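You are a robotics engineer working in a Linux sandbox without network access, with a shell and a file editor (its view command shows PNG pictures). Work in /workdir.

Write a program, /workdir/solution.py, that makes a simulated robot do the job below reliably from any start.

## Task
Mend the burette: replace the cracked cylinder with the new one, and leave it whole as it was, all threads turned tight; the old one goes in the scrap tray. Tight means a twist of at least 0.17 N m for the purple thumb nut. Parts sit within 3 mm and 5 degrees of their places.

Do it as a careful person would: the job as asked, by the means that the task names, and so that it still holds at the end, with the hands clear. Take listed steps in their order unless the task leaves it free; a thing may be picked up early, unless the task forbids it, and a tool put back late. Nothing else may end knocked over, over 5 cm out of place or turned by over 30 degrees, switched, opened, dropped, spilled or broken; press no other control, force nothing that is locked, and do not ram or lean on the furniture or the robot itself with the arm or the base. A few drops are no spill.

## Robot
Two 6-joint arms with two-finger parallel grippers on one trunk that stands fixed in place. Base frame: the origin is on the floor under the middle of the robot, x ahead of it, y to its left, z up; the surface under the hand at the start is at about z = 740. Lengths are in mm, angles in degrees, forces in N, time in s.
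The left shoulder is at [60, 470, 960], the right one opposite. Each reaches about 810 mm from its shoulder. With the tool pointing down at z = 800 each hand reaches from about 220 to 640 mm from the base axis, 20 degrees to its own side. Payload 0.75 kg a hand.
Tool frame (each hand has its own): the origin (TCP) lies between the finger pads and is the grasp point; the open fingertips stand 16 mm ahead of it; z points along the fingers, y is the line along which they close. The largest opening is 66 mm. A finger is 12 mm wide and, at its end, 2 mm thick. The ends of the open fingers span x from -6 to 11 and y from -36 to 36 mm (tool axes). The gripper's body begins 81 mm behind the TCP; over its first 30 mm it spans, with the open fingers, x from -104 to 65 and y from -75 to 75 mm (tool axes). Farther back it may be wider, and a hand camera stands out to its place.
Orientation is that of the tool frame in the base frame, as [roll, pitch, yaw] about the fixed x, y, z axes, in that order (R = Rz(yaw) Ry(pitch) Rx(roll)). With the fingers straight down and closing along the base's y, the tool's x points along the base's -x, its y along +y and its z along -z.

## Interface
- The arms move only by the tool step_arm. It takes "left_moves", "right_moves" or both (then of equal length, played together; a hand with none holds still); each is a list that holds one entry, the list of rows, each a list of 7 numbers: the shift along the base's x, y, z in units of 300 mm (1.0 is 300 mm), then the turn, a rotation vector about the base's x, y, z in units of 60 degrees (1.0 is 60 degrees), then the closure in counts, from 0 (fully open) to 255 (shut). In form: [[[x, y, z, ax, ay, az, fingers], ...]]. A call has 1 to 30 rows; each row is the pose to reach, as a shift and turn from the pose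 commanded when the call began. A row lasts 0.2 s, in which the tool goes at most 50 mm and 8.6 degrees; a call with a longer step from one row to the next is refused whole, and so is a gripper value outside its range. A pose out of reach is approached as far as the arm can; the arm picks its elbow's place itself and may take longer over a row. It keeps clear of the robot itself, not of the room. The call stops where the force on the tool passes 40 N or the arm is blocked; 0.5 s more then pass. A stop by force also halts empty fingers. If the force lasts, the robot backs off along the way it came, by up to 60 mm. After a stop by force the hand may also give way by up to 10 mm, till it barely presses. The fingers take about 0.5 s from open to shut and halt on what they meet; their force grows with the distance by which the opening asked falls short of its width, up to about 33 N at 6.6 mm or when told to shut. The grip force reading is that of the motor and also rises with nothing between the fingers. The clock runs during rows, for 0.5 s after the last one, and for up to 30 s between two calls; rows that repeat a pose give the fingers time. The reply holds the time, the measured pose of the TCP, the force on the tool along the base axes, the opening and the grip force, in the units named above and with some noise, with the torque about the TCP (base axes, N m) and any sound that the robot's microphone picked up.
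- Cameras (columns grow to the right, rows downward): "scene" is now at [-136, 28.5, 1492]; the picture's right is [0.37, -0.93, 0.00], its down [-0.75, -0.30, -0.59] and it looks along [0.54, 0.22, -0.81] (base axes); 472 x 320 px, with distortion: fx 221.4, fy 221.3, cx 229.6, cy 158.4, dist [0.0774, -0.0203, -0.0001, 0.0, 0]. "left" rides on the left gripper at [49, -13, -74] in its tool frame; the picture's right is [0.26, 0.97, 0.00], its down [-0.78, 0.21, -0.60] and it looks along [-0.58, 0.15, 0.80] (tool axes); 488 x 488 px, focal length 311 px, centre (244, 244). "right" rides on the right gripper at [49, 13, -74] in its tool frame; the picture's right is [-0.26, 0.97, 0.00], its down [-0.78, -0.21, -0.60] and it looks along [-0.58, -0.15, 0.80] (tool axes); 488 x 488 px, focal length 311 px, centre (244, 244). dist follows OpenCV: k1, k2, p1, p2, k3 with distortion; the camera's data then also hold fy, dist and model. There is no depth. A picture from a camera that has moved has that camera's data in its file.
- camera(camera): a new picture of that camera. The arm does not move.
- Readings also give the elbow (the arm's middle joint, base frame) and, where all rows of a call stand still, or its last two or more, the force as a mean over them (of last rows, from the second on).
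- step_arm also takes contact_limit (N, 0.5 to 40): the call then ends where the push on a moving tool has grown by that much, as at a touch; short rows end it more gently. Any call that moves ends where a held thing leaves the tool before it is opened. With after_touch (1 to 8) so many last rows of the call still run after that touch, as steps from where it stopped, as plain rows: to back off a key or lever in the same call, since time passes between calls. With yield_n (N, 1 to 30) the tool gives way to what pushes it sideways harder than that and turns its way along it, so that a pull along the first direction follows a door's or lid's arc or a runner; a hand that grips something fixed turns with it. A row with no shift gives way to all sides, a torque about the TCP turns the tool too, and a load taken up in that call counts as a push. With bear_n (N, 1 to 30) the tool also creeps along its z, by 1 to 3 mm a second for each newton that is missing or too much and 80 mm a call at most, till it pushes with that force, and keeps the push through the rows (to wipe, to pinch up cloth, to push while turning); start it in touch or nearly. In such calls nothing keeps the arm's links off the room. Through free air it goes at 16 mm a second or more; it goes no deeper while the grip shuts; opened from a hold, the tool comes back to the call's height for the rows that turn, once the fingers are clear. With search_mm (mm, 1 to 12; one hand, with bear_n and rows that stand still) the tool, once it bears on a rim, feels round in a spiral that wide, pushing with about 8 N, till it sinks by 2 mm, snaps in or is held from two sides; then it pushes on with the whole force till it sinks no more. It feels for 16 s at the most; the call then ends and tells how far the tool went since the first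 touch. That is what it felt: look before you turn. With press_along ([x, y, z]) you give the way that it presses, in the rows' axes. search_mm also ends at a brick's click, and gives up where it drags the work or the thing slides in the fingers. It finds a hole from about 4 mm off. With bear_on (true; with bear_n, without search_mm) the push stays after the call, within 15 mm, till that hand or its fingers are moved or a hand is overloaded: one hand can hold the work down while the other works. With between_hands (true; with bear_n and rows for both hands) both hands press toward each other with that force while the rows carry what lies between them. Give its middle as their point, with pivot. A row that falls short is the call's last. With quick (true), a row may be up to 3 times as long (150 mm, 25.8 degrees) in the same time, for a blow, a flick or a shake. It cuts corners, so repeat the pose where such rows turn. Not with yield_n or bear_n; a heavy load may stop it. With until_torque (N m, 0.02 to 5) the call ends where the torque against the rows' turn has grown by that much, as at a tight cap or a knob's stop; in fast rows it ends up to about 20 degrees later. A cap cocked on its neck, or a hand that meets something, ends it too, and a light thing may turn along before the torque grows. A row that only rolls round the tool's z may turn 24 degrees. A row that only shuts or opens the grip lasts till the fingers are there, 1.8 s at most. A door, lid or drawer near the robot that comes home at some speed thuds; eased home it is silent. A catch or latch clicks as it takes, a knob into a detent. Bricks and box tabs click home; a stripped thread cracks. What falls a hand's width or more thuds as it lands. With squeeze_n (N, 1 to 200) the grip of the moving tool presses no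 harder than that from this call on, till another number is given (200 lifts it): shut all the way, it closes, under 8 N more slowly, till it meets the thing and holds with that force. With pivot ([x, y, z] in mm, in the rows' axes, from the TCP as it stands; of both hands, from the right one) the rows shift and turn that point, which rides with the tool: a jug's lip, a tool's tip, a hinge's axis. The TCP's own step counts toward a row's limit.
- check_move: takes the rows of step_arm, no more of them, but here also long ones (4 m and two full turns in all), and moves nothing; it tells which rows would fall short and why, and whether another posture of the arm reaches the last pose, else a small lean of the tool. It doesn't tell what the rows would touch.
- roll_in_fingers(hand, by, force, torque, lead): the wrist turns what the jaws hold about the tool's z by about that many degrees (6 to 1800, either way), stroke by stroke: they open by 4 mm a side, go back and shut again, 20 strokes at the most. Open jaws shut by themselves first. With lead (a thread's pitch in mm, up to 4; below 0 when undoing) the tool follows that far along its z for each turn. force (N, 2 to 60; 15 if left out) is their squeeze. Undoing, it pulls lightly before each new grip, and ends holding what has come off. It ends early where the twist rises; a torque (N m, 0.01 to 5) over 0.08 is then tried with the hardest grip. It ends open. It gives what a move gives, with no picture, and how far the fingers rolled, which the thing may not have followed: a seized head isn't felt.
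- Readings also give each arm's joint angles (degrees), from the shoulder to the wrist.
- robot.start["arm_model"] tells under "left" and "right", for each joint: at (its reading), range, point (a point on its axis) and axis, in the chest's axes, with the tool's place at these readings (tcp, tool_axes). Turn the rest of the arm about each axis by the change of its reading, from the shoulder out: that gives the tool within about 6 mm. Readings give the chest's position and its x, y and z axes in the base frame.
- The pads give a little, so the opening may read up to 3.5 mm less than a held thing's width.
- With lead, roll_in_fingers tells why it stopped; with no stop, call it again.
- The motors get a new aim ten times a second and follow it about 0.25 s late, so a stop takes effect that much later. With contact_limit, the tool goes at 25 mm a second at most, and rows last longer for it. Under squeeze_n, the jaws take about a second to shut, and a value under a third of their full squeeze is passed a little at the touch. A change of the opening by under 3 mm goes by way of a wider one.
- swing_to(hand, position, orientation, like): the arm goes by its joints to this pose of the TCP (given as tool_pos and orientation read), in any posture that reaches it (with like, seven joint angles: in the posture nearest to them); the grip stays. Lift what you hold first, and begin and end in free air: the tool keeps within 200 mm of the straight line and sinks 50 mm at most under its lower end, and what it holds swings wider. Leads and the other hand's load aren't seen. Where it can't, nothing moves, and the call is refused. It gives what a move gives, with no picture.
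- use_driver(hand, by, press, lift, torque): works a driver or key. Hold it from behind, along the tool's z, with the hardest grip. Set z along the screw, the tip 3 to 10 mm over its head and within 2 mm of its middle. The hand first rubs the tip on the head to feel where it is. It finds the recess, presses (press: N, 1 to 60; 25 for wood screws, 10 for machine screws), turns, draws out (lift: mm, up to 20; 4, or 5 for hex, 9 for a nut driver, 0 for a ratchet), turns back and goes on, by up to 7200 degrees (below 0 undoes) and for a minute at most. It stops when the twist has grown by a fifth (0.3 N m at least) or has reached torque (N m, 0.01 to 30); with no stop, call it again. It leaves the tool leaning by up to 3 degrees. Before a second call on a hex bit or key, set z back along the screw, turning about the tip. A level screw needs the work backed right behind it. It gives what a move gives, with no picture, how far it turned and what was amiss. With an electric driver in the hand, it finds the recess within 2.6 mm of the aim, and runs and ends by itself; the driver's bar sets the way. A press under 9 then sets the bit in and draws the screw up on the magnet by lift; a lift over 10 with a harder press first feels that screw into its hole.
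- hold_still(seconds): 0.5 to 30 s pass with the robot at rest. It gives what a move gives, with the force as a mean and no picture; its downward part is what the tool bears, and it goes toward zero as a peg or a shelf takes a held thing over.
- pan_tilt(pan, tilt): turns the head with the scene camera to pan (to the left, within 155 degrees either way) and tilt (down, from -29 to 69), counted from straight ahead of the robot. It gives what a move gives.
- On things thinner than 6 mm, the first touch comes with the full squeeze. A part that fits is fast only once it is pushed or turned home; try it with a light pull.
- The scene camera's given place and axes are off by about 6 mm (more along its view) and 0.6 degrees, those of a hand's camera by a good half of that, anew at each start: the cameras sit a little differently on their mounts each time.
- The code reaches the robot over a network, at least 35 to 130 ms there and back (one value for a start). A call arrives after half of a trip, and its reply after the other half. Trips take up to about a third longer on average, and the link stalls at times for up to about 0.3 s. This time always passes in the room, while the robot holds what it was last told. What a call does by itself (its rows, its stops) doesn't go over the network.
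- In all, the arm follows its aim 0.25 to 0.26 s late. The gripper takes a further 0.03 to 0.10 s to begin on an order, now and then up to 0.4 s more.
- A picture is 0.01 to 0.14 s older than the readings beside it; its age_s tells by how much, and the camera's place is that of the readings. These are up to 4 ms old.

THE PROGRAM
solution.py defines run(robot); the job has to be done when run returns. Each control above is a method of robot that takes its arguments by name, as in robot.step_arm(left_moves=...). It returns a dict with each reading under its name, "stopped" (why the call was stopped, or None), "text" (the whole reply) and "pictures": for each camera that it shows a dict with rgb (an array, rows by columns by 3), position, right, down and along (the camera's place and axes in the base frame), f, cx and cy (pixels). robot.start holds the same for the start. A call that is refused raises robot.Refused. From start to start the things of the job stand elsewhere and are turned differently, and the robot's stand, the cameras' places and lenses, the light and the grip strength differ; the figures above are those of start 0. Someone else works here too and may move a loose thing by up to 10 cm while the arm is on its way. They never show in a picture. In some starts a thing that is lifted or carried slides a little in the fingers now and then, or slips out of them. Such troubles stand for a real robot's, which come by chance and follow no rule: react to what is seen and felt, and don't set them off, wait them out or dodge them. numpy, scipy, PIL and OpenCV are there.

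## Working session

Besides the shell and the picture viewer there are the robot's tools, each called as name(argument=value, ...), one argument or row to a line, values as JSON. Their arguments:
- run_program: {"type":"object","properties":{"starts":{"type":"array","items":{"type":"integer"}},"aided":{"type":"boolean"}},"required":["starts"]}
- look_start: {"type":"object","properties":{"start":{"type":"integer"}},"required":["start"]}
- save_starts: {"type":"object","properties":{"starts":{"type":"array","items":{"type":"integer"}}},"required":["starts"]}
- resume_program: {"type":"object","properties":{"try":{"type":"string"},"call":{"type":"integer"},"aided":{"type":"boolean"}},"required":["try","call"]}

Start 0 reads:
time: 0.0
left_tool_pos: [337.5, 247.0, 1082.9]
left_orientation: [179.6, -0.5, 179.9]
left_wrist_force: [0.5, 0.2, -0.1]
left_ft_torque: [-0.05, -0.01, -0.01]
left_finger_gap: 66.0
left_grasp_force: 0.0
left_joint angles: [38.7, -0.1, 0.0, 85.8, 0.0, 95.0, 38.6]
left_elbow: [105.9, 433.0, 1259.9]
right_tool_pos: [288.9, -22.4, 1040.2]
right_orientation: [-179.2, -0.4, 180.0]
right_wrist_force: [-0.7, -0.4, -1.0]
right_ft_torque: [0.01, 0.04, 0.0]
right_finger_gap: 66.0
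right_grasp_force: 0.1
right_joint angles: [62.9, 32.6, 0.0, 46.0, 0.0, 102.3, 62.8]
right_elbow: [155.9, -282.1, 1181.1]
chest position: [-0.1, -0.1, 959.8]
chest axes: [[1.0, -0.0004, 0.0], [0.0004, 1.0, 0.0], [0.0, 0.0, 1.0]]
head pan, tilt: [21.8, 54.1]
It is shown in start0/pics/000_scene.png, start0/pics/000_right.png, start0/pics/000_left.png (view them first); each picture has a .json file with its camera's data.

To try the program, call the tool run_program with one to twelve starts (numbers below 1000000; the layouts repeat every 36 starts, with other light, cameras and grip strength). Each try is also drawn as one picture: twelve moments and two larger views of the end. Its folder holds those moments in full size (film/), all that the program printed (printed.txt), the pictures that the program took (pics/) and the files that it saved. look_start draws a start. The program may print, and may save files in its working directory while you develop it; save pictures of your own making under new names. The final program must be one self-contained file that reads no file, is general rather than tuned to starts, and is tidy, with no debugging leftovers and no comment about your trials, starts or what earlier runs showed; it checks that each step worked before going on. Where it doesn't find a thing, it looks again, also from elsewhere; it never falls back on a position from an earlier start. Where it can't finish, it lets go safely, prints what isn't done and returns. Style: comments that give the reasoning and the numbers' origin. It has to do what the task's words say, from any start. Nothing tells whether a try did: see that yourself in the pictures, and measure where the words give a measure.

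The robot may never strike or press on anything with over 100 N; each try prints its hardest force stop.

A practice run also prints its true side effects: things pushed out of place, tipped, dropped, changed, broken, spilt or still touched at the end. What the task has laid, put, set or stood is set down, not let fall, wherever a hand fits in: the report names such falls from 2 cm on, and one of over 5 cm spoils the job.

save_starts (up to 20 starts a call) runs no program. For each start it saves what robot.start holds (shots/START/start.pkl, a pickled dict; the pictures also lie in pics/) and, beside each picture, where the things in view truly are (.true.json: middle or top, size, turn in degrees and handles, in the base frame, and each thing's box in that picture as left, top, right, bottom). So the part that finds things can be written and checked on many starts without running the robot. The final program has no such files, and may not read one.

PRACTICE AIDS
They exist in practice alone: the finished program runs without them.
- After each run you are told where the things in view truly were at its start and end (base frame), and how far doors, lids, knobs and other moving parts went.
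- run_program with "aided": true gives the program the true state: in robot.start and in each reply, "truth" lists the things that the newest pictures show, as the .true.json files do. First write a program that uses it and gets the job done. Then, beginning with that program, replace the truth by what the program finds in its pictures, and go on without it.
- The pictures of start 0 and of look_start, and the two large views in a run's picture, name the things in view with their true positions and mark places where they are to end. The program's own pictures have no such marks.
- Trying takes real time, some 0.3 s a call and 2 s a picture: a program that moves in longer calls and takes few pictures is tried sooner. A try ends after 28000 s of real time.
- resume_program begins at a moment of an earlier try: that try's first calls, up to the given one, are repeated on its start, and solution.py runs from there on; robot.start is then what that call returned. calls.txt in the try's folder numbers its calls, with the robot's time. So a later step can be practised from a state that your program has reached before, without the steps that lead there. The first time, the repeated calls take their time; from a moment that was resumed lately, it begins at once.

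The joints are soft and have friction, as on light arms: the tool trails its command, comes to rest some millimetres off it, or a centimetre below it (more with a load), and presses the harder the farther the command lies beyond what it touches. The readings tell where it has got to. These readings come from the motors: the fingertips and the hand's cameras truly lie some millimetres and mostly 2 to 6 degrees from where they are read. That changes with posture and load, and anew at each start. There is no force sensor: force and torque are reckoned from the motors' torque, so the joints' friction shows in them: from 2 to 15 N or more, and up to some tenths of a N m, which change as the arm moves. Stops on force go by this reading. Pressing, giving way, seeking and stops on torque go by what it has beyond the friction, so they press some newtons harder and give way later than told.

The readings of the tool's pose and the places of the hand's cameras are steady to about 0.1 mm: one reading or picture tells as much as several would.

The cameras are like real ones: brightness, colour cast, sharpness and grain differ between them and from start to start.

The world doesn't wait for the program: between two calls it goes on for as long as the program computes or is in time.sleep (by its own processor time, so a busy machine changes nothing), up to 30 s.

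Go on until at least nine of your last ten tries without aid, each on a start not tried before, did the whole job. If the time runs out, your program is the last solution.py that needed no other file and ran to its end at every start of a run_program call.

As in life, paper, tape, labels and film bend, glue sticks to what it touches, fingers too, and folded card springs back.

```bash
cd /workdir; ls -laR . | head -50; cat start0/pics/*.json; nproc; free -g; python3 -c "import cv2, scipy, numpy; print(cv2.__version__, scipy.__version__, numpy.__version__)"
```

```text
.:
total 16
drwxr-xr-x  4 agent agent 4096 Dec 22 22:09 .
drwxr-xr-x 22 root  root  4096 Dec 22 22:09 ..
drwxr-xr-x  2 agent agent 4096 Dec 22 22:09 pics
drwxr-xr-x  3 agent agent 4096 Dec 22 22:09 start0

./pics:
total 8
drwxr-xr-x 2 agent agent 4096 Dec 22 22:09 .
drwxr-xr-x 4 agent agent 4096 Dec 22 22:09 ..

./start0:
total 12
drwxr-xr-x 3 agent agent 4096 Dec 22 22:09 .
drwxr-xr-x 4 agent agent 4096 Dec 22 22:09 ..
drwxr-xr-x 2 agent agent 4096 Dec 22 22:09 pics

./start0/pics:
total 960
drwxr-xr-x 2 agent agent   4096 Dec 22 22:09 .
drwxr-xr-x 3 agent agent   4096 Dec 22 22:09 ..
-rw-r--r-- 1 agent agent    196 Jan  1  1970 000_left.json
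-rw-r--r-- 1 agent agent 346384 Jan  1  1970 000_left.png
-rw-r--r-- 1 agent agent    197 Jan  1  1970 000_right.json
-rw-r--r-- 1 agent agent 365599 Jan  1  1970 000_right.png
-rw-r--r-- 1 agent agent    271 Jan  1  1970 000_scene.json
-rw-r--r-- 1 agent agent 242509 Jan  1  1970 000_scene.png
{"position": [288.4, 234.2, 1157.0], "right": [-0.2541, 0.9671, 0.0083], "down": [0.7813, 0.2001, 0.5912], "along": [0.5701, 0.1567, -0.8065], "f": 311.2, "cx": 244.0, "cy": 244.0, "age_s": 0.033}{"position": [240.2, -8.7, 1115.2], "right": [0.2553, 0.9668, -0.0149], "down": [0.7796, -0.1967, 0.5945], "along": [0.5719, -0.1634, -0.8039], "f": 311.2, "cx": 244.0, "cy": 244.0, "age_s": 0.051}{"position": [-136.0, 28.5, 1492.0], "right": [0.3717, -0.9284, 0.0], "down": [-0.7522, -0.3012, -0.586], "along": [0.5441, 0.2178, -0.8103], "f": 221.4, "cx": 229.6, "cy": 158.4, "fy": 221.3, "dist": [0.0774, -0.0203, -0.0001, 0.0, 0], "model": "radial", "age_s": 0.023}2
               total        used        free      shared  buff/cache   available
Mem:               3           0           3           0           0           3
Swap:              0           0           0
4.12.0 1.16.1 2.3.5
```

View /workdir/start0/pics/000_scene.png

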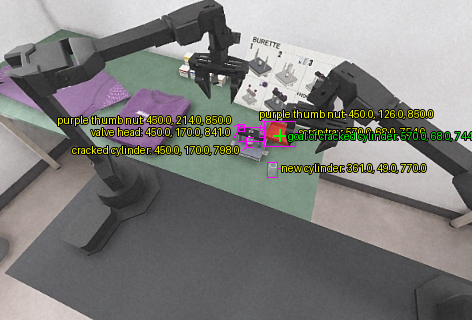

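View /workdir/start0/pics/000_right.png

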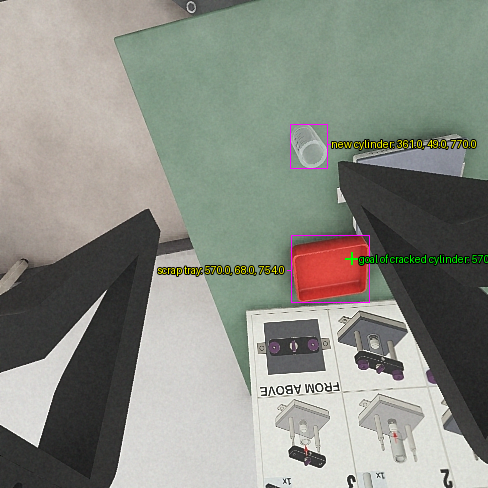

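View /workdir/start0/pics/000_left.png

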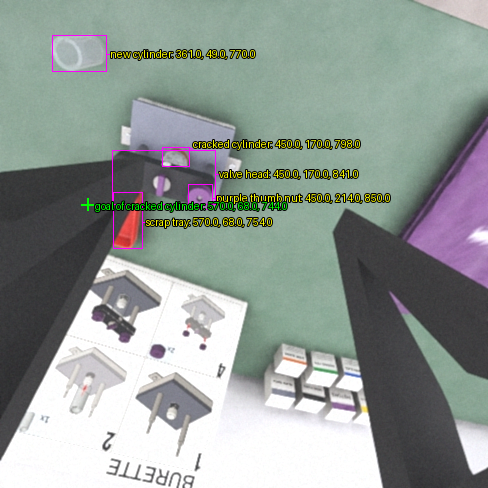

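save_starts(
  starts=[0,1,2,3,4,5,6,7,8,9,10,11,12,13,14,15,16,17,18,19],
)

```text
shots/0: start.pkl, pics/000_scene.true.json, pics/000_right.true.json, pics/000_left.true.json
shots/1: start.pkl, pics/000_scene.true.json, pics/000_right.true.json, pics/000_left.true.json
shots/2: start.pkl, pics/000_scene.true.json, pics/000_right.true.json, pics/000_left.true.json
shots/3: start.pkl, pics/000_scene.true.json, pics/000_right.true.json, pics/000_left.true.json
shots/4: start.pkl, pics/000_scene.true.json, pics/000_right.true.json, pics/000_left.true.json
shots/5: start.pkl, pics/000_scene.true.json, pics/000_right.true.json, pics/000_left.true.json
shots/6: start.pkl, pics/000_scene.true.json, pics/000_right.true.json, pics/000_left.true.json
shots/7: start.pkl, pics/000_scene.true.json, pics/000_right.true.json, pics/000_left.true.json
shots/8: start.pkl, pics/000_scene.true.json, pics/000_right.true.json, pics/000_left.true.json
shots/9: start.pkl, pics/000_scene.true.json, pics/000_right.true.json, pics/000_left.true.json
shots/10: start.pkl, pics/000_scene.true.json, pics/000_right.true.json, pics/000_left.true.json
shots/11: start.pkl, pics/000_scene.true.json, pics/000_right.true.json, pics/000_left.true.json
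shots/12: start.pkl, pics/000_scene.true.json, pics/000_right.true.json, pics/000_left.true.json
shots/13: start.pkl, pics/000_scene.true.json, pics/000_right.true.json, pics/000_left.true.json
shots/14: start.pkl, pics/000_scene.true.json, pics/000_right.true.json, pics/000_left.true.json
shots/15: start.pkl, pics/000_scene.true.json, pics/000_right.true.json, pics/000_left.true.json
shots/16: start.pkl, pics/000_scene.true.json, pics/000_right.true.json, pics/000_left.true.json
shots/17: start.pkl, pics/000_scene.true.json, pics/000_right.true.json, pics/000_left.true.json
shots/18: start.pkl, pics/000_scene.true.json, pics/000_right.true.json, pics/000_left.true.json
shots/19: start.pkl, pics/000_scene.true.json, pics/000_right.true.json, pics/000_left.true.json
```

look_start(
  start=1,
)

```text
time: 0.0
left_tool_pos: [272.8, 98.4, 1084.2]
left_orientation: [179.3, -0.4, 179.9]
left_wrist_force: [-0.7, -0.3, -0.2]
left_ft_torque: [0.0, -0.02, -0.01]
left_finger_gap: 65.9
left_grasp_force: 0.0
left_joint angles: [60.2, 15.0, 0.0, 65.6, 0.0, 100.3, 60.0]
left_elbow: [127.1, 353.1, 1233.9]
right_tool_pos: [271.5, -102.2, 1082.8]
right_orientation: [-179.4, -0.3, -180.0]
right_wrist_force: [0.6, 0.1, -0.6]
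right_ft_torque: [0.02, -0.03, 0.02]
right_finger_gap: 65.9
right_grasp_force: 0.1
right_joint angles: [60.1, 14.0, 0.0, 67.2, 0.0, 99.5, 60.0]
right_elbow: [125.0, -356.9, 1237.3]
chest position: [0.1, 0.2, 960.0]
chest axes: [[1.0, -0.0004, 0.0], [0.0004, 1.0, 0.0], [0.0, 0.0, 1.0]]
head pan, tilt: [-17.3, 44.9]
pictures: runs/002_start1/pics/000_scene.png, runs/002_start1/pics/000_right.png, runs/002_start1/pics/000_left.png
```

```bash
cd /workdir; for s in 0 1; do for c in scene left right; do echo $s $c; cat shots/$s/pics/000_$c.true.json; echo; done; done; ls shots/0/pics; python3 -c "
import pickle
d=pickle.load(open('shots/0/start.pkl','rb'))
for k,v in d.items():
    if k!='pictures': print(k, ':', v)
for k,v in d['pictures'].items(): print(k, {a:(b if a!='rgb' else b.shape) for a,b in v.items()})
"
```

```text
0 scene
{"time_s": 0.0, "things": [{"name": "new cylinder", "centre": [361.0, 49.0, 770.0], "size": [30.0, 30.0, 60.0], "yaw": -40.0, "tilt": 0, "foot_top_z": [740.0, 800.0], "box": [267, 162, 277, 177]}, {"name": "valve head", "centre": [450.0, 170.0, 841.0], "size": [112.0, 36.0, 27.0], "yaw": -90.0, "tilt": 0, "foot_top_z": [828.0, 855.0], "box": [237, 127, 265, 141]}, {"name": "purple thumb nut", "centre": [450.0, 214.0, 850.0], "size": [25.0, 25.0, 15.0], "yaw": -90.0, "tilt": 0, "foot_top_z": [843.0, 858.0], "box": [238, 124, 244, 131]}, {"name": "purple thumb nut", "centre": [450.0, 126.0, 850.0], "size": [25.0, 25.0, 15.0], "yaw": -90.0, "tilt": 0, "foot_top_z": [843.0, 858.0], "box": [259, 130, 265, 137]}, {"name": "cracked cylinder", "centre": [450.0, 170.0, 798.0], "size": [30.0, 30.0, 60.0], "yaw": -90.0, "tilt": 0, "foot_top_z": [768.0, 828.0], "box": [246, 138, 253, 147]}, {"name": "scrap", "top": [570.0, 68.0, 744.0], "size": [104.0, 94.0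], "yaw": 89.0}, {"name": "scrap tray", "centre": [570.0, 68.0, 754.0], "size": [110.0, 100.0, 28.0], "yaw": 89.0, "tilt": 0, "foot_top_z": [740.0, 768.0], "box": [264, 121, 295, 146]}]}
0 left
{"time_s": 0.0, "things": [{"name": "new cylinder", "centre": [361.0, 49.0, 770.0], "size": [30.0, 30.0, 60.0], "yaw": -40.0, "tilt": 0, "foot_top_z": [740.0, 800.0], "box": [52, 35, 106, 71]}, {"name": "valve head", "centre": [450.0, 170.0, 841.0], "size": [112.0, 36.0, 27.0], "yaw": -90.0, "tilt": 0, "foot_top_z": [828.0, 855.0], "box": [112, 150, 215, 204]}, {"name": "purple thumb nut", "centre": [450.0, 214.0, 850.0], "size": [25.0, 25.0, 15.0], "yaw": -90.0, "tilt": 0, "foot_top_z": [843.0, 858.0], "box": [188, 184, 212, 209]}, {"name": "purple thumb nut", "centre": [450.0, 126.0, 850.0], "size": [25.0, 25.0, 15.0], "yaw": -90.0, "tilt": 0, "foot_top_z": [843.0, 858.0]}, {"name": "cracked cylinder", "centre": [450.0, 170.0, 798.0], "size": [30.0, 30.0, 60.0], "yaw": -90.0, "tilt": 0, "foot_top_z": [768.0, 828.0], "box": [162, 147, 189, 167]}, {"name": "scrap", "top": [570.0, 68.0, 744.0], "size": [104.0, 94.0], "yaw": 89.0}, {"name": "scrap tray", "centre": [570.0, 68.0, 754.0], "size": [110.0, 100.0, 28.0], "yaw": 89.0, "tilt": 0, "foot_top_z": [740.0, 768.0], "box": [113, 192, 142, 248]}]}
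0 right
{"time_s": 0.0, "things": [{"name": "new cylinder", "centre": [361.0, 49.0, 770.0], "size": [30.0, 30.0, 60.0], "yaw": -40.0, "tilt": 0, "foot_top_z": [740.0, 800.0], "box": [290, 124, 327, 168]}, {"name": "valve head", "centre": [450.0, 170.0, 841.0], "size": [112.0, 36.0, 27.0], "yaw": -90.0, "tilt": 0, "foot_top_z": [828.0, 855.0]}, {"name": "purple thumb nut", "centre": [450.0, 214.0, 850.0], "size": [25.0, 25.0, 15.0], "yaw": -90.0, "tilt": 0, "foot_top_z": [843.0, 858.0]}, {"name": "purple thumb nut", "centre": [450.0, 126.0, 850.0], "size": [25.0, 25.0, 15.0], "yaw": -90.0, "tilt": 0, "foot_top_z": [843.0, 858.0]}, {"name": "cracked cylinder", "centre": [450.0, 170.0, 798.0], "size": [30.0, 30.0, 60.0], "yaw": -90.0, "tilt": 0, "foot_top_z": [768.0, 828.0]}, {"name": "scrap", "top": [570.0, 68.0, 744.0], "size": [104.0, 94.0], "yaw": 89.0}, {"name": "scrap tray", "centre": [570.0, 68.0, 754.0], "size": [110.0, 100.0, 28.0], "yaw": 89.0, "tilt": 0, "foot_top_z": [740.0, 768.0], "box": [291, 235, 369, 302]}]}
1 scene
{"time_s": 0.0, "things": [{"name": "new cylinder", "centre": [362.0, -96.0, 770.0], "size": [30.0, 30.0, 60.0], "yaw": -20.0, "tilt": 0, "foot_top_z": [740.0, 800.0], "box": [209, 188, 216, 200]}, {"name": "valve head", "centre": [450.0, 20.0, 841.0], "size": [112.0, 36.0, 27.0], "yaw": -90.0, "tilt": 0, "foot_top_z": [828.0, 855.0], "box": [171, 172, 196, 183]}, {"name": "purple thumb nut", "centre": [450.0, 64.0, 850.0], "size": [25.0, 25.0, 15.0], "yaw": -90.0, "tilt": 0, "foot_top_z": [843.0, 858.0], "box": [170, 174, 177, 180]}, {"name": "purple thumb nut", "centre": [450.0, -24.0, 850.0], "size": [25.0, 25.0, 15.0], "yaw": -90.0, "tilt": 0, "foot_top_z": [843.0, 858.0], "box": [190, 170, 195, 176]}, {"name": "cracked cylinder", "centre":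 [450.0, 20.0, 798.0], "size": [30.0, 30.0, 60.0], "yaw": -90.0, "tilt": 0, "foot_top_z": [768.0, 828.0], "box": [182, 180, 189, 187]}, {"name": "scrap", "top": [530.0, -177.0, 744.0], "size": [104.0, 94.0], "yaw": 166.0}, {"name": "scrap tray", "centre": [530.0, -177.0, 754.0], "size": [110.0, 100.0, 28.0], "yaw": 166.0, "tilt": 0, "foot_top_z": [740.0, 768.0], "box": [210, 159, 229, 176]}]}
1 left
{"time_s": 0.0, "things": [{"name": "new cylinder", "centre": [362.0, -96.0, 770.0], "size": [30.0, 30.0, 60.0], "yaw": -20.0, "tilt": 0, "foot_top_z": [740.0, 800.0], "box": [63, 109, 110, 146]}, {"name": "valve head", "centre": [450.0, 20.0, 841.0], "size": [112.0, 36.0, 27.0], "yaw": -90.0, "tilt": 0, "foot_top_z": [828.0, 855.0], "box": [129, 212, 209, 254]}, {"name": "purple thumb nut", "centre": [450.0, 64.0, 850.0], "size": [25.0, 25.0, 15.0], "yaw": -90.0, "tilt": 0, "foot_top_z": [843.0, 858.0], "box": [184, 238, 206, 260]}, {"name": "purple thumb nut", "centre": [450.0, -24.0, 850.0], "size": [25.0, 25.0, 15.0], "yaw": -90.0, "tilt": 0, "foot_top_z": [843.0, 858.0], "box": [119, 225, 134, 245]}, {"name": "cracked cylinder", "centre": [450.0, 20.0, 798.0], "size": [30.0, 30.0, 60.0], "yaw": -90.0, "tilt": 0, "foot_top_z": [768.0, 828.0], "box": [158, 199, 185, 222]}, {"name": "scrap", "top": [530.0, -177.0, 744.0], "size": [104.0, 94.0], "yaw": 166.0}, {"name": "scrap tray", "centre": [530.0, -177.0, 754.0], "size": [110.0, 100.0, 28.0], "yaw": 166.0, "tilt": 0, "foot_top_z": [740.0, 768.0]}]}
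1 right
{"time_s": 0.0, "things": [{"name": "new cylinder", "centre": [362.0, -96.0, 770.0], "size": [30.0, 30.0, 60.0], "yaw": -20.0, "tilt": 0, "foot_top_z": [740.0, 800.0], "box": [262, 126, 289, 165]}, {"name": "valve head", "centre": [450.0, 20.0, 841.0], "size": [112.0, 36.0, 27.0], "yaw": -90.0, "tilt": 0, "foot_top_z": [828.0, 855.0], "box": [341, 200, 352, 229]}, {"name": "purple thumb nut", "centre": [450.0, 64.0, 850.0], "size": [25.0, 25.0, 15.0], "yaw": -90.0, "tilt": 0, "foot_top_z": [843.0, 858.0]}, {"name": "purple thumb nut", "centre": [450.0, -24.0, 850.0], "size": [25.0, 25.0, 15.0], "yaw": -90.0, "tilt": 0, "foot_top_z": [843.0, 858.0], "box": [346, 212, 362, 233]}, {"name": "cracked cylinder", "centre": [450.0, 20.0, 798.0], "size": [30.0, 30.0, 60.0], "yaw": -90.0, "tilt": 0, "foot_top_z": [768.0, 828.0]}, {"name": "scrap", "top": [530.0, -177.0, 744.0], "size": [104.0, 94.0], "yaw": 166.0}, {"name": "scrap tray", "centre": [530.0, -177.0, 754.0], "size": [110.0, 100.0, 28.0], "yaw": 166.0, "tilt": 0, "foot_top_z": [740.0, 768.0], "box": [218, 220, 283, 283]}]}
000_left.json
000_left.png
000_left.true.json
000_right.json
000_right.png
000_right.true.json
000_scene.json
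000_scene.png
000_scene.true.json
stopped : None
text : time: 0.0
left_tool_pos: [337.5, 247.0, 1082.9]
left_orientation: [179.6, -0.5, 179.9]
left_wrist_force: [0.5, 0.2, -0.1]
left_ft_torque: [-0.05, -0.01, -0.01]
left_finger_gap: 66.0
left_grasp_force: 0.0
left_joint angles: [38.7, -0.1, 0.0, 85.8, 0.0, 95.0, 38.6]
left_elbow: [105.9, 433.0, 1259.9]
right_tool_pos: [288.9, -22.4, 1040.2]
right_orientation: [-179.2, -0.4, 180.0]
right_wrist_force: [-0.7, -0.4, -1.0]
right_ft_torque: [0.01, 0.04, 0.0]
right_finger_gap: 66.0
right_grasp_force: 0.1
right_joint angles: [62.9, 32.6, 0.0, 46.0, 0.0, 102.3, 62.8]
right_elbow: [155.9, -282.1, 1181.1]
chest position: [-0.1, -0.1, 959.8]
chest axes: [[1.0, -0.0004, 0.0], [0.0004, 1.0, 0.0], [0.0, 0.0, 1.0]]
head pan, tilt: [21.8, 54.1]
time : 0.0
left_tool_pos : [337.5, 247.0, 1082.9]
left_orientation : [179.6, -0.5, 179.9]
left_wrist_force : [0.5, 0.2, -0.1]
left_ft_torque : [-0.05, -0.01, -0.01]
left_finger_gap : 66.0
left_grasp_force : 0.0
left_joint angles : [38.7, -0.1, 0.0, 85.8, 0.0, 95.0, 38.6]
left_elbow : [105.9, 433.0, 1259.9]
right_tool_pos : [288.9, -22.4, 1040.2]
right_orientation : [-179.2, -0.4, 180.0]
right_wrist_force : [-0.7, -0.4, -1.0]
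right_ft_torque : [0.01, 0.04, 0.0]
right_finger_gap : 66.0
right_grasp_force : 0.1
right_joint angles : [62.9, 32.6, 0.0, 46.0, 0.0, 102.3, 62.8]
right_elbow : [155.9, -282.1, 1181.1]
chest position : [-0.1, -0.1, 959.8]
chest axes : [[1.0, -0.0004, 0.0], [0.0004, 1.0, 0.0], [0.0, 0.0, 1.0]]
head pan, tilt : [21.8, 54.1]
arm_model : {'left': {'at': [38.72, -0.15, 0.0, 85.81, 0.03, 95.01, 38.59], 'range': [[-175.0, 175.0], [-104.0, 70.0], [0.0, 0.0], [2.0, 178.0], [-175.0, 175.0], [-105.0, 126.0], [-175.0, 175.0]], 'point': [[60.0, 470.0, -48.0], [60.0, 470.0, 0.0], [60.0, 470.0, 0.0], [105.9, 433.2, 300.2], [261.5, 308.5, 315.3], [339.3, 246.1, 322.8], [338.3, 246.8, 218.1]], 'axis': [[0.0, 0.0, -1.0], [0.6255, 0.7802, 0.0], [0.0, 0.0, 0.0], [0.6255, 0.7802, 0.0], [-0.778, 0.6238, -0.0755], [0.6256, 0.7802, -0.0005], [0.0095, -0.0069, 0.9999]], 'slides': [False, False, False, False, False, False, False], 'tcp': [337.4, 247.5, 123.1], 'tool_axes': [[-1.0, 0.0015, 0.0087], [0.0015, 1.0, 0.0069], [-0.0087, 0.0069, -0.9999]]}, 'right': {'at': [62.93, 32.59, 0.0, 45.98, 0.03, 102.29, 62.82], 'range': [[-175.0, 175.0], [-104.0, 70.0], [0.0, 0.0], [2.0, 178.0], [-175.0, 175.0], [-105.0, 126.0], [-175.0, 175.0]], 'point': [[60.0, -470.0, -48.1], [60.0, -470.0, 0.0], [60.0, -470.0, 0.0], [156.4, -281.4, 220.7], [245.6, -106.9, 260.3], [290.2, -19.6, 280.2], [289.5, -21.0, 175.4]], 'axis': [[0.0, 0.0, 1.0], [-0.8904, 0.4551, 0.0], [0.0, 0.0, 0.0], [-0.8904, 0.4551, 0.0], [0.4461, 0.8727, 0.1982], [-0.8905, 0.4551, 0.0005], [-0.0072, -0.0131, -0.9999]], 'slides': [False, False, False, False, False, False, False], 'tcp': [288.8, -22.2, 80.4], 'tool_axes': [[-1.0, -0.0012, 0.0065], [-0.0013, 0.9999, -0.0131], [-0.0064, -0.0131, -0.9999]]}}
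scene {'position': array([-136. ,   28.5, 1492. ]), 'right': array([ 0.3717, -0.9284,  0.    ]), 'down': array([-0.7522, -0.3012, -0.586 ]), 'along': array([ 0.5441,  0.2178, -0.8103]), 'f': 221.4, 'cx': 229.6, 'cy': 158.4, 'fy': 221.3, 'dist': array([ 0.0774, -0.0203, -0.0001,  0.    ,  0.    ]), 'model': 'radial', 'age_s': 0.023, 'rgb': (320, 472, 3)}
right {'position': array([ 240.2,   -8.7, 1115.2]), 'right': array([ 0.2553,  0.9668, -0.0149]), 'down': array([ 0.7796, -0.1967,  0.5945]), 'along': array([ 0.5719, -0.1634, -0.8039]), 'f': 311.2, 'cx': 244.0, 'cy': 244.0, 'age_s': 0.051, 'rgb': (488, 488, 3)}
left {'position': array([ 288.4,  234.2, 1157. ]), 'right': array([-0.2541,  0.9671,  0.0083]), 'down': array([0.7813, 0.2001, 0.5912]), 'along': array([ 0.5701,  0.1567, -0.8065]), 'f': 311.2, 'cx': 244.0, 'cy': 244.0, 'age_s': 0.033, 'rgb': (488, 488, 3)}
```

save_starts(
  starts=[20,21,22,23,24,25,26,27,28,29,30,31,32,33,34,35],
)

```text
shots/20: start.pkl, pics/000_scene.true.json, pics/000_right.true.json, pics/000_left.true.json
shots/21: start.pkl, pics/000_scene.true.json, pics/000_right.true.json, pics/000_left.true.json
shots/22: start.pkl, pics/000_scene.true.json, pics/000_right.true.json, pics/000_left.true.json
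shots/23: start.pkl, pics/000_scene.true.json, pics/000_right.true.json, pics/000_left.true.json
shots/24: start.pkl, pics/000_scene.true.json, pics/000_right.true.json, pics/000_left.true.json
shots/25: start.pkl, pics/000_scene.true.json, pics/000_right.true.json, pics/000_left.true.json
shots/26: start.pkl, pics/000_scene.true.json, pics/000_right.true.json, pics/000_left.true.json
shots/27: start.pkl, pics/000_scene.true.json, pics/000_right.true.json, pics/000_left.true.json
shots/28: start.pkl, pics/000_scene.true.json, pics/000_right.true.json, pics/000_left.true.json
shots/29: start.pkl, pics/000_scene.true.json, pics/000_right.true.json, pics/000_left.true.json
shots/30: start.pkl, pics/000_scene.true.json, pics/000_right.true.json, pics/000_left.true.json
shots/31: start.pkl, pics/000_scene.true.json, pics/000_right.true.json, pics/000_left.true.json
shots/32: start.pkl, pics/000_scene.true.json, pics/000_right.true.json, pics/000_left.true.json
shots/33: start.pkl, pics/000_scene.true.json, pics/000_right.true.json, pics/000_left.true.json
shots/34: start.pkl, pics/000_scene.true.json, pics/000_right.true.json, pics/000_left.true.json
shots/35: start.pkl, pics/000_scene.true.json, pics/000_right.true.json, pics/000_left.true.json
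```

```bash
cd /workdir; mkdir -p dev; cat > dev/summ.py <<'E'
import json,pickle,numpy as np
from PIL import Image
for s in range(36):
    T={}
    for c in ['scene','left','right']:
        for t in json.load(open(f'shots/{s}/pics/000_{c}.true.json'))['things']:
            T[(t['name'],tuple(t.get('centre',t.get('top'))))]=t
    d=pickle.load(open(f'shots/{s}/start.pkl','rb'))
    print(s,' | '.join(f"{k[0][:7]} {[int(x) for x in k[1]]} {t['yaw']:.0f}" for k,t in T.items() if k[0] not in('scrap','cracked cylinder','purple thumb nut')), 'L',[int(x) for x in d['left_tool_pos']],'R',[int(x) for x in d['right_tool_pos']], d['head pan, tilt'], d['chest position'])
    print('    ',[(k[0][:5],t['size']) for k,t in T.items() if k[0] in ('scrap tray','valve head','new cylinder')], [ (round(p['f']),p['rgb'].shape[:2], p.get('dist',[0])[0]) for p in d['pictures'].values()], d['pictures']['scene']['position'])
for k in range(3):
    im=Image.new('RGB',(472*3,320*4))
    for i in range(12):
        d=pickle.load(open(f'shots/{k*12+i}/start.pkl','rb'))
        im.paste(Image.fromarray(d['pictures']['scene']['rgb']),(472*(i%3),320*(i//3)))
    im.save(f'dev/scenes{k}.png')
E
python3 dev/summ.py
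```

```text
0 new cyl [361, 49, 770] -40 | valve h [450, 170, 841] -90 | scrap t [570, 68, 754] 89 L [337, 247, 1082] R [288, -22, 1040] [21.8, 54.1] [-0.1, -0.1, 959.8]
     [('new c', [30.0, 30.0, 60.0]), ('valve', [112.0, 36.0, 27.0]), ('scrap', [110.0, 100.0, 28.0])] [(221, (320, 472), np.float64(0.0774)), (311, (488, 488), 0), (311, (488, 488), 0)] [-136.    28.5 1492. ]
1 new cyl [362, -96, 770] -20 | valve h [450, 20, 841] -90 | scrap t [530, -177, 754] 166 L [272, 98, 1084] R [271, -102, 1082] [-17.3, 44.9] [0.1, 0.2, 960.0]
     [('new c', [30.0, 30.0, 60.0]), ('valve', [112.0, 36.0, 27.0]), ('scrap', [110.0, 100.0, 28.0])] [(174, (320, 472), np.float64(0.0774)), (311, (488, 488), 0), (311, (488, 488), 0)] [-125.4  -25.4 1505.1]
2 new cyl [469, -81, 770] -156 | valve h [500, 170, 841] -90 | scrap t [434, 20, 754] 158 L [337, 298, 1115] R [341, -93, 1008] [0.5, 43.5] [0.0, 0.1, 959.8]
     [('new c', [30.0, 30.0, 60.0]), ('valve', [112.0, 36.0, 27.0]), ('scrap', [110.0, 100.0, 28.0])] [(204, (320, 472), np.float64(0.0774)), (311, (488, 488), 0), (311, (488, 488), 0)] [-1.2030e+02  8.0000e-01  1.5071e+03]
3 new cyl [375, 179, 770] 80 | valve h [450, 120, 841] -90 | scrap t [389, -32, 754] -129 | burette [719, 79, 873] -99 L [352, 224, 1032] R [280, -75, 1049] [24.6, 48.8] [0.1, 0.1, 960.1]
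     [('new c', [30.0, 30.0, 60.0]), ('valve', [112.0, 36.0, 27.0]), ('scrap', [110.0, 100.0, 28.0])] [(222, (320, 472), np.float64(0.0774)), (311, (488, 488), 0), (311, (488, 488), 0)] [-132.5   34.2 1499.4]
4 new cyl [345, 105, 770] -72 | valve h [450, 20, 841] -90 | scrap t [391, -125, 754] 136 | burette [662, 5, 873] -96 L [334, 116, 1039] R [330, -125, 1010] [0.9, 58.2] [-0.0, -0.2, 960.1]
     [('new c', [30.0, 30.0, 60.0]), ('valve', [112.0, 36.0, 27.0]), ('scrap', [110.0, 100.0, 28.0])] [(239, (320, 472), np.float64(0.0774)), (311, (488, 488), 0), (311, (488, 488), 0)] [-1.3530e+02  1.2000e+00  1.4867e+03]
5 new cyl [466, -73, 770] 120 | valve h [450, 120, 841] -90 | scrap t [350, -60, 754] -90 L [305, 179, 1067] R [338, -105, 1009] [8.7, 54.5] [-0.0, 0.0, 960.0]
     [('new c', [30.0, 30.0, 60.0]), ('valve', [112.0, 36.0, 27.0]), ('scrap', [110.0, 100.0, 28.0])] [(219, (320, 472), np.float64(0.0774)), (311, (488, 488), 0), (311, (488, 488), 0)] [-131.9   11.5 1491.5]
6 new cyl [580, 91, 770] -65 | valve h [450, 170, 841] -90 | scrap t [392, 25, 754] 60 L [292, 199, 1121] R [346, -71, 1036] [10.3, 48.9] [-0.0, -0.1, 960.0]
     [('new c', [30.0, 30.0, 60.0]), ('valve', [112.0, 36.0, 27.0]), ('scrap', [110.0, 100.0, 28.0])] [(236, (320, 472), np.float64(0.0774)), (311, (488, 488), 0), (311, (488, 488), 0)] [-126.5   14.6 1499.3]
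7 new cyl [605, -57, 770] 4 | valve h [450, 120, 841] -90 | scrap t [383, -19, 754] 158 L [304, 181, 1084] R [346, -73, 1009] [4.5, 43.2] [-0.2, -0.1, 960.0]
     [('new c', [30.0, 30.0, 60.0]), ('valve', [112.0, 36.0, 27.0]), ('scrap', [110.0, 100.0, 28.0])] [(191, (320, 472), np.float64(0.0774)), (311, (488, 488), 0), (311, (488, 488), 0)] [-120.3    6.8 1507.6]
8 new cyl [487, 274, 770] 83 | valve h [450, 170, 841] -90 | scrap t [425, -13, 754] 12 L [305, 286, 1119] R [352, -28, 1008] [30.8, 64.3] [-0.0, -0.0, 959.9]
     [('new c', [30.0, 30.0, 60.0]), ('valve', [112.0, 36.0, 27.0]), ('scrap', [110.0, 100.0, 28.0])] [(192, (320, 472), np.float64(0.0774)), (311, (488, 488), 0), (311, (488, 488), 0)] [-151.8   32.9 1479.5]
9 new cyl [557, -146, 770] 6 | valve h [450, -80, 841] -90 | scrap t [350, -260, 754] -90 L [284, 59, 1046] R [325, -263, 1123] [2.6, 47.3] [0.1, 0.1, 960.1]
     [('new c', [30.0, 30.0, 60.0]), ('valve', [112.0, 36.0, 27.0]), ('scrap', [110.0, 100.0, 28.0])] [(219, (320, 472), np.float64(0.0774)), (311, (488, 488), 0), (311, (488, 488), 0)] [-123.6    3.8 1501.6]
10 new cyl [566, -100, 770] -141 | valve h [450, 120, 841] -90 | scrap t [409, -65, 754] -75 | burette [676, 155, 873] -85 L [359, 213, 1061] R [331, -125, 1009] [7.3, 43.7] [-0.0, 0.0, 959.9]
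     [('new c', [30.0, 30.0, 60.0]), ('valve', [112.0, 36.0, 27.0]), ('scrap', [110.0, 100.0, 28.0])] [(222, (320, 472), np.float64(0.0774)), (311, (488, 488), 0), (311, (488, 488), 0)] [-121.2   11.  1506.8]
11 new cyl [597, 154, 770] 170 | valve h [500, 120, 841] -90 | scrap t [596, -113, 754] 84 L [291, 202, 1101] R [342, -89, 1009] [-8.9, 47.4] [-0.1, -0.0, 960.0]
     [('new c', [30.0, 30.0, 60.0]), ('valve', [112.0, 36.0, 27.0]), ('scrap', [110.0, 100.0, 28.0])] [(211, (320, 472), np.float64(0.0774)), (311, (488, 488), 0), (311, (488, 488), 0)] [-124.7  -12.8 1501.3]
12 new cyl [558, 13, 770] 91 | valve h [500, 170, 841] -90 | scrap t [400, -10, 754] -90 L [293, 199, 1126] R [351, -44, 1008] [-10.3, 57.4] [-0.1, -0.1, 959.8]
     [('new c', [30.0, 30.0, 60.0]), ('valve', [112.0, 36.0, 27.0]), ('scrap', [110.0, 100.0, 28.0])] [(212, (320, 472), np.float64(0.0774)), (311, (488, 488), 0), (311, (488, 488), 0)] [-135.5  -13.  1487.7]
13 new cyl [435, 292, 770] 89 | valve h [450, 170, 841] -90 | scrap t [350, -10, 754] -90 | folded  [457, 655, 769] -89 L [323, 348, 1056] R [290, 3, 1053] [1.5, 61.5] [0.0, -0.1, 960.1]
     [('new c', [30.0, 30.0, 60.0]), ('valve', [112.0, 36.0, 27.0]), ('scrap', [110.0, 100.0, 28.0])] [(210, (320, 472), np.float64(0.0774)), (311, (488, 488), 0), (311, (488, 488), 0)] [-139.3    1.9 1482.7]
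14 new cyl [524, 133, 770] 24 | valve h [450, 170, 841] -90 | scrap t [350, -10, 754] -90 L [304, 287, 1126] R [286, -46, 1043] [-10.0, 58.3] [0.1, 0.1, 960.1]
     [('new c', [30.0, 30.0, 60.0]), ('valve', [112.0, 36.0, 27.0]), ('scrap', [110.0, 100.0, 28.0])] [(231, (320, 472), np.float64(0.0774)), (311, (488, 488), 0), (311, (488, 488), 0)] [-136.4  -12.5 1486.6]
15 new cyl [536, -98, 770] -139 | valve h [450, 70, 841] -90 | scrap t [377, -55, 754] -43 L [264, 118, 1071] R [265, -118, 1086] [-16.0, 58.5] [-0.0, -0.1, 960.0]
     [('new c', [30.0, 30.0, 60.0]), ('valve', [112.0, 36.0, 27.0]), ('scrap', [110.0, 100.0, 28.0])] [(176, (320, 472), np.float64(0.0774)), (311, (488, 488), 0), (311, (488, 488), 0)] [-138.4  -19.7 1486.3]
16 new cyl [431, -48, 770] 137 | valve h [450, 70, 841] -90 | scrap t [529, -112, 754] -97 | burette [749, 91, 873] -98 | folded  [457, 555, 769] -89 L [375, 182, 1009] R [278, -80, 1073] [-10.6, 38.8] [-0.2, 0.0, 960.0]
     [('new c', [30.0, 30.0, 60.0]), ('valve', [112.0, 36.0, 27.0]), ('scrap', [110.0, 100.0, 28.0])] [(181, (320, 472), np.float64(0.0774)), (311, (488, 488), 0), (311, (488, 488), 0)] [-118.2  -16.6 1514.4]
17 new cyl [376, -116, 770] 159 | valve h [450, 120, 841] -90 | scrap t [367, 8, 754] 65 L [316, 161, 1098] R [344, -81, 1008] [15.5, 59.9] [0.0, -0.0, 960.0]
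     [('new c', [30.0, 30.0, 60.0]), ('valve', [112.0, 36.0, 27.0]), ('scrap', [110.0, 100.0, 28.0])] [(177, (320, 472), np.float64(0.0774)), (311, (488, 488), 0), (311, (488, 488), 0)] [-139.9   18.6 1484.6]
18 new cyl [325, 230, 770] 43 | valve h [500, 170, 841] -90 | scrap t [447, 35, 754] 143 | folded  [507, 655, 769] -89 | folded  [502, 657, 749] -91 | burette [714, 116, 873] -80 L [444, 385, 1032] R [289, -1, 1007] [5.0, 54.0] [-0.0, -0.1, 960.0]
     [('new c', [30.0, 30.0, 60.0]), ('valve', [112.0, 36.0, 27.0]), ('scrap', [110.0, 100.0, 28.0])] [(206, (320, 472), np.float64(0.0774)), (311, (488, 488), 0), (311, (488, 488), 0)] [-130.7    6.7 1492.1]
19 new cyl [478, -234, 770] 153 | valve h [450, 20, 841] -90 | scrap t [480, -134, 754] 71 L [333, 121, 1009] R [357, -217, 1062] [-20.8, 40.0] [0.1, -0.0, 959.9]
     [('new c', [30.0, 30.0, 60.0]), ('valve', [112.0, 36.0, 27.0]), ('scrap', [110.0, 100.0, 28.0])] [(222, (320, 472), np.float64(0.0774)), (311, (488, 488), 0), (311, (488, 488), 0)] [-123.3  -31.7 1512.6]
20 new cyl [443, -89, 770] -92 | valve h [450, 120, 841] -90 | scrap t [350, -60, 754] -90 | burette [621, 206, 873] -91 L [357, 218, 1056] R [272, -99, 1065] [21.4, 58.4] [0.0, -0.1, 959.9]
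     [('new c', [30.0, 30.0, 60.0]), ('valve', [112.0, 36.0, 27.0]), ('scrap', [110.0, 100.0, 28.0])] [(197, (320, 472), np.float64(0.0774)), (311, (488, 488), 0), (311, (488, 488), 0)] [-140.4   26.2 1486.5]
21 new cyl [543, 304, 770] 32 | valve h [450, 170, 841] -90 | scrap t [528, -53, 754] -109 L [333, 253, 1112] R [289, 3, 1007] [2.7, 37.1] [0.1, -0.1, 960.0]
     [('new c', [30.0, 30.0, 60.0]), ('valve', [112.0, 36.0, 27.0]), ('scrap', [110.0, 100.0, 28.0])] [(192, (320, 472), np.float64(0.0774)), (311, (488, 488), 0), (311, (488, 488), 0)] [-115.5    4.3 1517.2]
22 new cyl [557, 16, 770] 44 | valve h [450, 120, 841] -90 | scrap t [350, -60, 754] -90 L [358, 264, 1071] R [275, -90, 1054] [17.9, 57.9] [-0.1, -0.1, 960.1]
     [('new c', [30.0, 30.0, 60.0]), ('valve', [112.0, 36.0, 27.0]), ('scrap', [110.0, 100.0, 28.0])] [(202, (320, 472), np.float64(0.0774)), (311, (488, 488), 0), (311, (488, 488), 0)] [-138.3   22.3 1487.1]
23 new cyl [571, -27, 770] 114 | valve h [450, 170, 841] -90 | scrap t [461, -20, 754] -116 L [278, 220, 1130] R [286, -40, 1044] [6.8, 53.4] [-0.0, 0.1, 959.8]
     [('new c', [30.0, 30.0, 60.0]), ('valve', [112.0, 36.0, 27.0]), ('scrap', [110.0, 100.0, 28.0])] [(177, (320, 472), np.float64(0.0774)), (311, (488, 488), 0), (311, (488, 488), 0)] [-130.3    9.2 1493. ]
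24 new cyl [453, -116, 770] 58 | valve h [450, 120, 841] -90 | scrap t [350, -60, 754] -90 | folded  [457, 605, 769] -89 | folded  [452, 607, 749] -91 | burette [724, 90, 873] -82 L [435, 322, 1041] R [330, -126, 1046] [25.0, 53.6] [0.0, 0.2, 960.0]
     [('new c', [30.0, 30.0, 60.0]), ('valve', [112.0, 36.0, 27.0]), ('scrap', [110.0, 100.0, 28.0])] [(184, (320, 472), np.float64(0.0774)), (311, (488, 488), 0), (311, (488, 488), 0)] [-137.1   32.5 1492.7]
25 new cyl [559, -136, 770] 12 | valve h [450, 20, 841] -90 | scrap t [350, -160, 754] -90 L [268, 110, 1074] R [307, -176, 1098] [6.3, 45.5] [0.1, -0.0, 960.1]
     [('new c', [30.0, 30.0, 60.0]), ('valve', [112.0, 36.0, 27.0]), ('scrap', [110.0, 100.0, 28.0])] [(188, (320, 472), np.float64(0.0774)), (311, (488, 488), 0), (311, (488, 488), 0)] [-122.5    9.4 1504.2]
26 new cyl [400, 142, 770] 99 | valve h [450, 20, 841] -90 | scrap t [392, -113, 754] 160 | folded  [457, 505, 769] -89 | folded  [452, 507, 749] -91 L [362, 208, 1042] R [263, -121, 1071] [-17.1, 61.1] [0.1, -0.1, 960.1]
     [('new c', [30.0, 30.0, 60.0]), ('valve', [112.0, 36.0, 27.0]), ('scrap', [110.0, 100.0, 28.0])] [(234, (320, 472), np.float64(0.0774)), (311, (488, 488), 0), (311, (488, 488), 0)] [-141.9  -20.1 1483.1]
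27 new cyl [446, 13, 770] 139 | valve h [500, 170, 841] -90 | scrap t [581, -65, 754] 176 L [352, 226, 1053] R [288, -31, 1057] [10.3, 59.0] [-0.1, -0.0, 960.0]
     [('new c', [30.0, 30.0, 60.0]), ('valve', [112.0, 36.0, 27.0]), ('scrap', [110.0, 100.0, 28.0])] [(194, (320, 472), np.float64(0.0774)), (311, (488, 488), 0), (311, (488, 488), 0)] [-137.3   12.7 1485.7]
28 new cyl [538, -3, 770] 117 | valve h [450, 170, 841] -90 | scrap t [390, 11, 754] 90 | folded  [457, 655, 769] -89 | burette [731, 142, 873] -96 | folded  [452, 657, 749] -91 L [379, 315, 1036] R [283, -61, 1053] [27.3, 50.7] [0.1, -0.1, 959.9]
     [('new c', [30.0, 30.0, 60.0]), ('valve', [112.0, 36.0, 27.0]), ('scrap', [110.0, 100.0, 28.0])] [(186, (320, 472), np.float64(0.0774)), (311, (488, 488), 0), (311, (488, 488), 0)] [-135.8   36.7 1496.7]
29 new cyl [515, 98, 770] -30 | valve h [450, 220, 841] -90 | scrap t [417, 34, 754] -2 L [317, 273, 1121] R [289, -14, 1038] [-5.9, 44.0] [-0.1, -0.1, 959.9]
     [('new c', [30.0, 30.0, 60.0]), ('valve', [112.0, 36.0, 27.0]), ('scrap', [110.0, 100.0, 28.0])] [(180, (320, 472), np.float64(0.0774)), (311, (488, 488), 0), (311, (488, 488), 0)] [-121.2   -8.9 1506.3]
30 new cyl [354, 121, 770] -40 | valve h [450, 170, 841] -90 | scrap t [350, -10, 754] -90 L [336, 247, 1066] R [290, -2, 1045] [10.1, 54.8] [-0.1, 0.3, 960.0]
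     [('new c', [30.0, 30.0, 60.0]), ('valve', [112.0, 36.0, 27.0]), ('scrap', [110.0, 100.0, 28.0])] [(205, (320, 472), np.float64(0.0774)), (311, (488, 488), 0), (311, (488, 488), 0)] [-132.4   13.4 1491.2]
31 new cyl [489, -134, 770] 93 | valve h [450, 120, 841] -90 | scrap t [415, -34, 754] 94 L [315, 160, 1095] R [341, -92, 1033] [-15.6, 53.7] [0.0, 0.0, 960.0]
     [('new c', [30.0, 30.0, 60.0]), ('valve', [112.0, 36.0, 27.0]), ('scrap', [110.0, 100.0, 28.0])] [(188, (320, 472), np.float64(0.0774)), (311, (488, 488), 0), (311, (488, 488), 0)] [-132.9  -20.5 1492.6]
32 new cyl [558, 235, 770] 141 | valve h [500, 120, 841] -90 | scrap t [400, -60, 754] -90 L [283, 213, 1126] R [350, -52, 1030] [16.7, 49.0] [-0.2, 0.1, 960.1]
     [('new c', [30.0, 30.0, 60.0]), ('valve', [112.0, 36.0, 27.0]), ('scrap', [110.0, 100.0, 28.0])] [(233, (320, 472), np.float64(0.0774)), (311, (488, 488), 0), (311, (488, 488), 0)] [-128.7   23.5 1499.1]
33 new cyl [500, -185, 770] 85 | valve h [450, 20, 841] -90 | scrap t [383, -129, 754] 76 L [276, 88, 1069] R [267, -111, 1074] [-12.5, 50.3] [0.0, 0.2, 960.1]
     [('new c', [30.0, 30.0, 60.0]), ('valve', [112.0, 36.0, 27.0]), ('scrap', [110.0, 100.0, 28.0])] [(229, (320, 472), np.float64(0.0774)), (311, (488, 488), 0), (311, (488, 488), 0)] [-128.5  -17.4 1497.2]
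34 new cyl [521, -101, 770] -19 | valve h [450, 120, 841] -90 | scrap t [404, -43, 754] 32 | burette [703, 57, 873] -84 L [370, 194, 1009] R [348, -59, 1008] [-6.0, 54.6] [-0.1, 0.1, 960.2]
     [('new c', [30.0, 30.0, 60.0]), ('valve', [112.0, 36.0, 27.0]), ('scrap', [110.0, 100.0, 28.0])] [(222, (320, 472), np.float64(0.0774)), (311, (488, 488), 0), (311, (488, 488), 0)] [-131.6   -7.9 1491.3]
35 new cyl [316, -55, 770] -67 | valve h [450, 20, 841] -90 | scrap t [350, -160, 754] -90 | burette [675, 26, 873] -69 L [332, 123, 1029] R [309, -173, 1089] [-27.7, 49.9] [-0.1, -0.0, 959.9]
     [('new c', [30.0, 30.0, 60.0]), ('valve', [112.0, 36.0, 27.0]), ('scrap', [110.0, 100.0, 28.0])] [(174, (320, 472), np.float64(0.0774)), (311, (488, 488), 0), (311, (488, 488), 0)] [-135.4  -37.5 1497.8]
```

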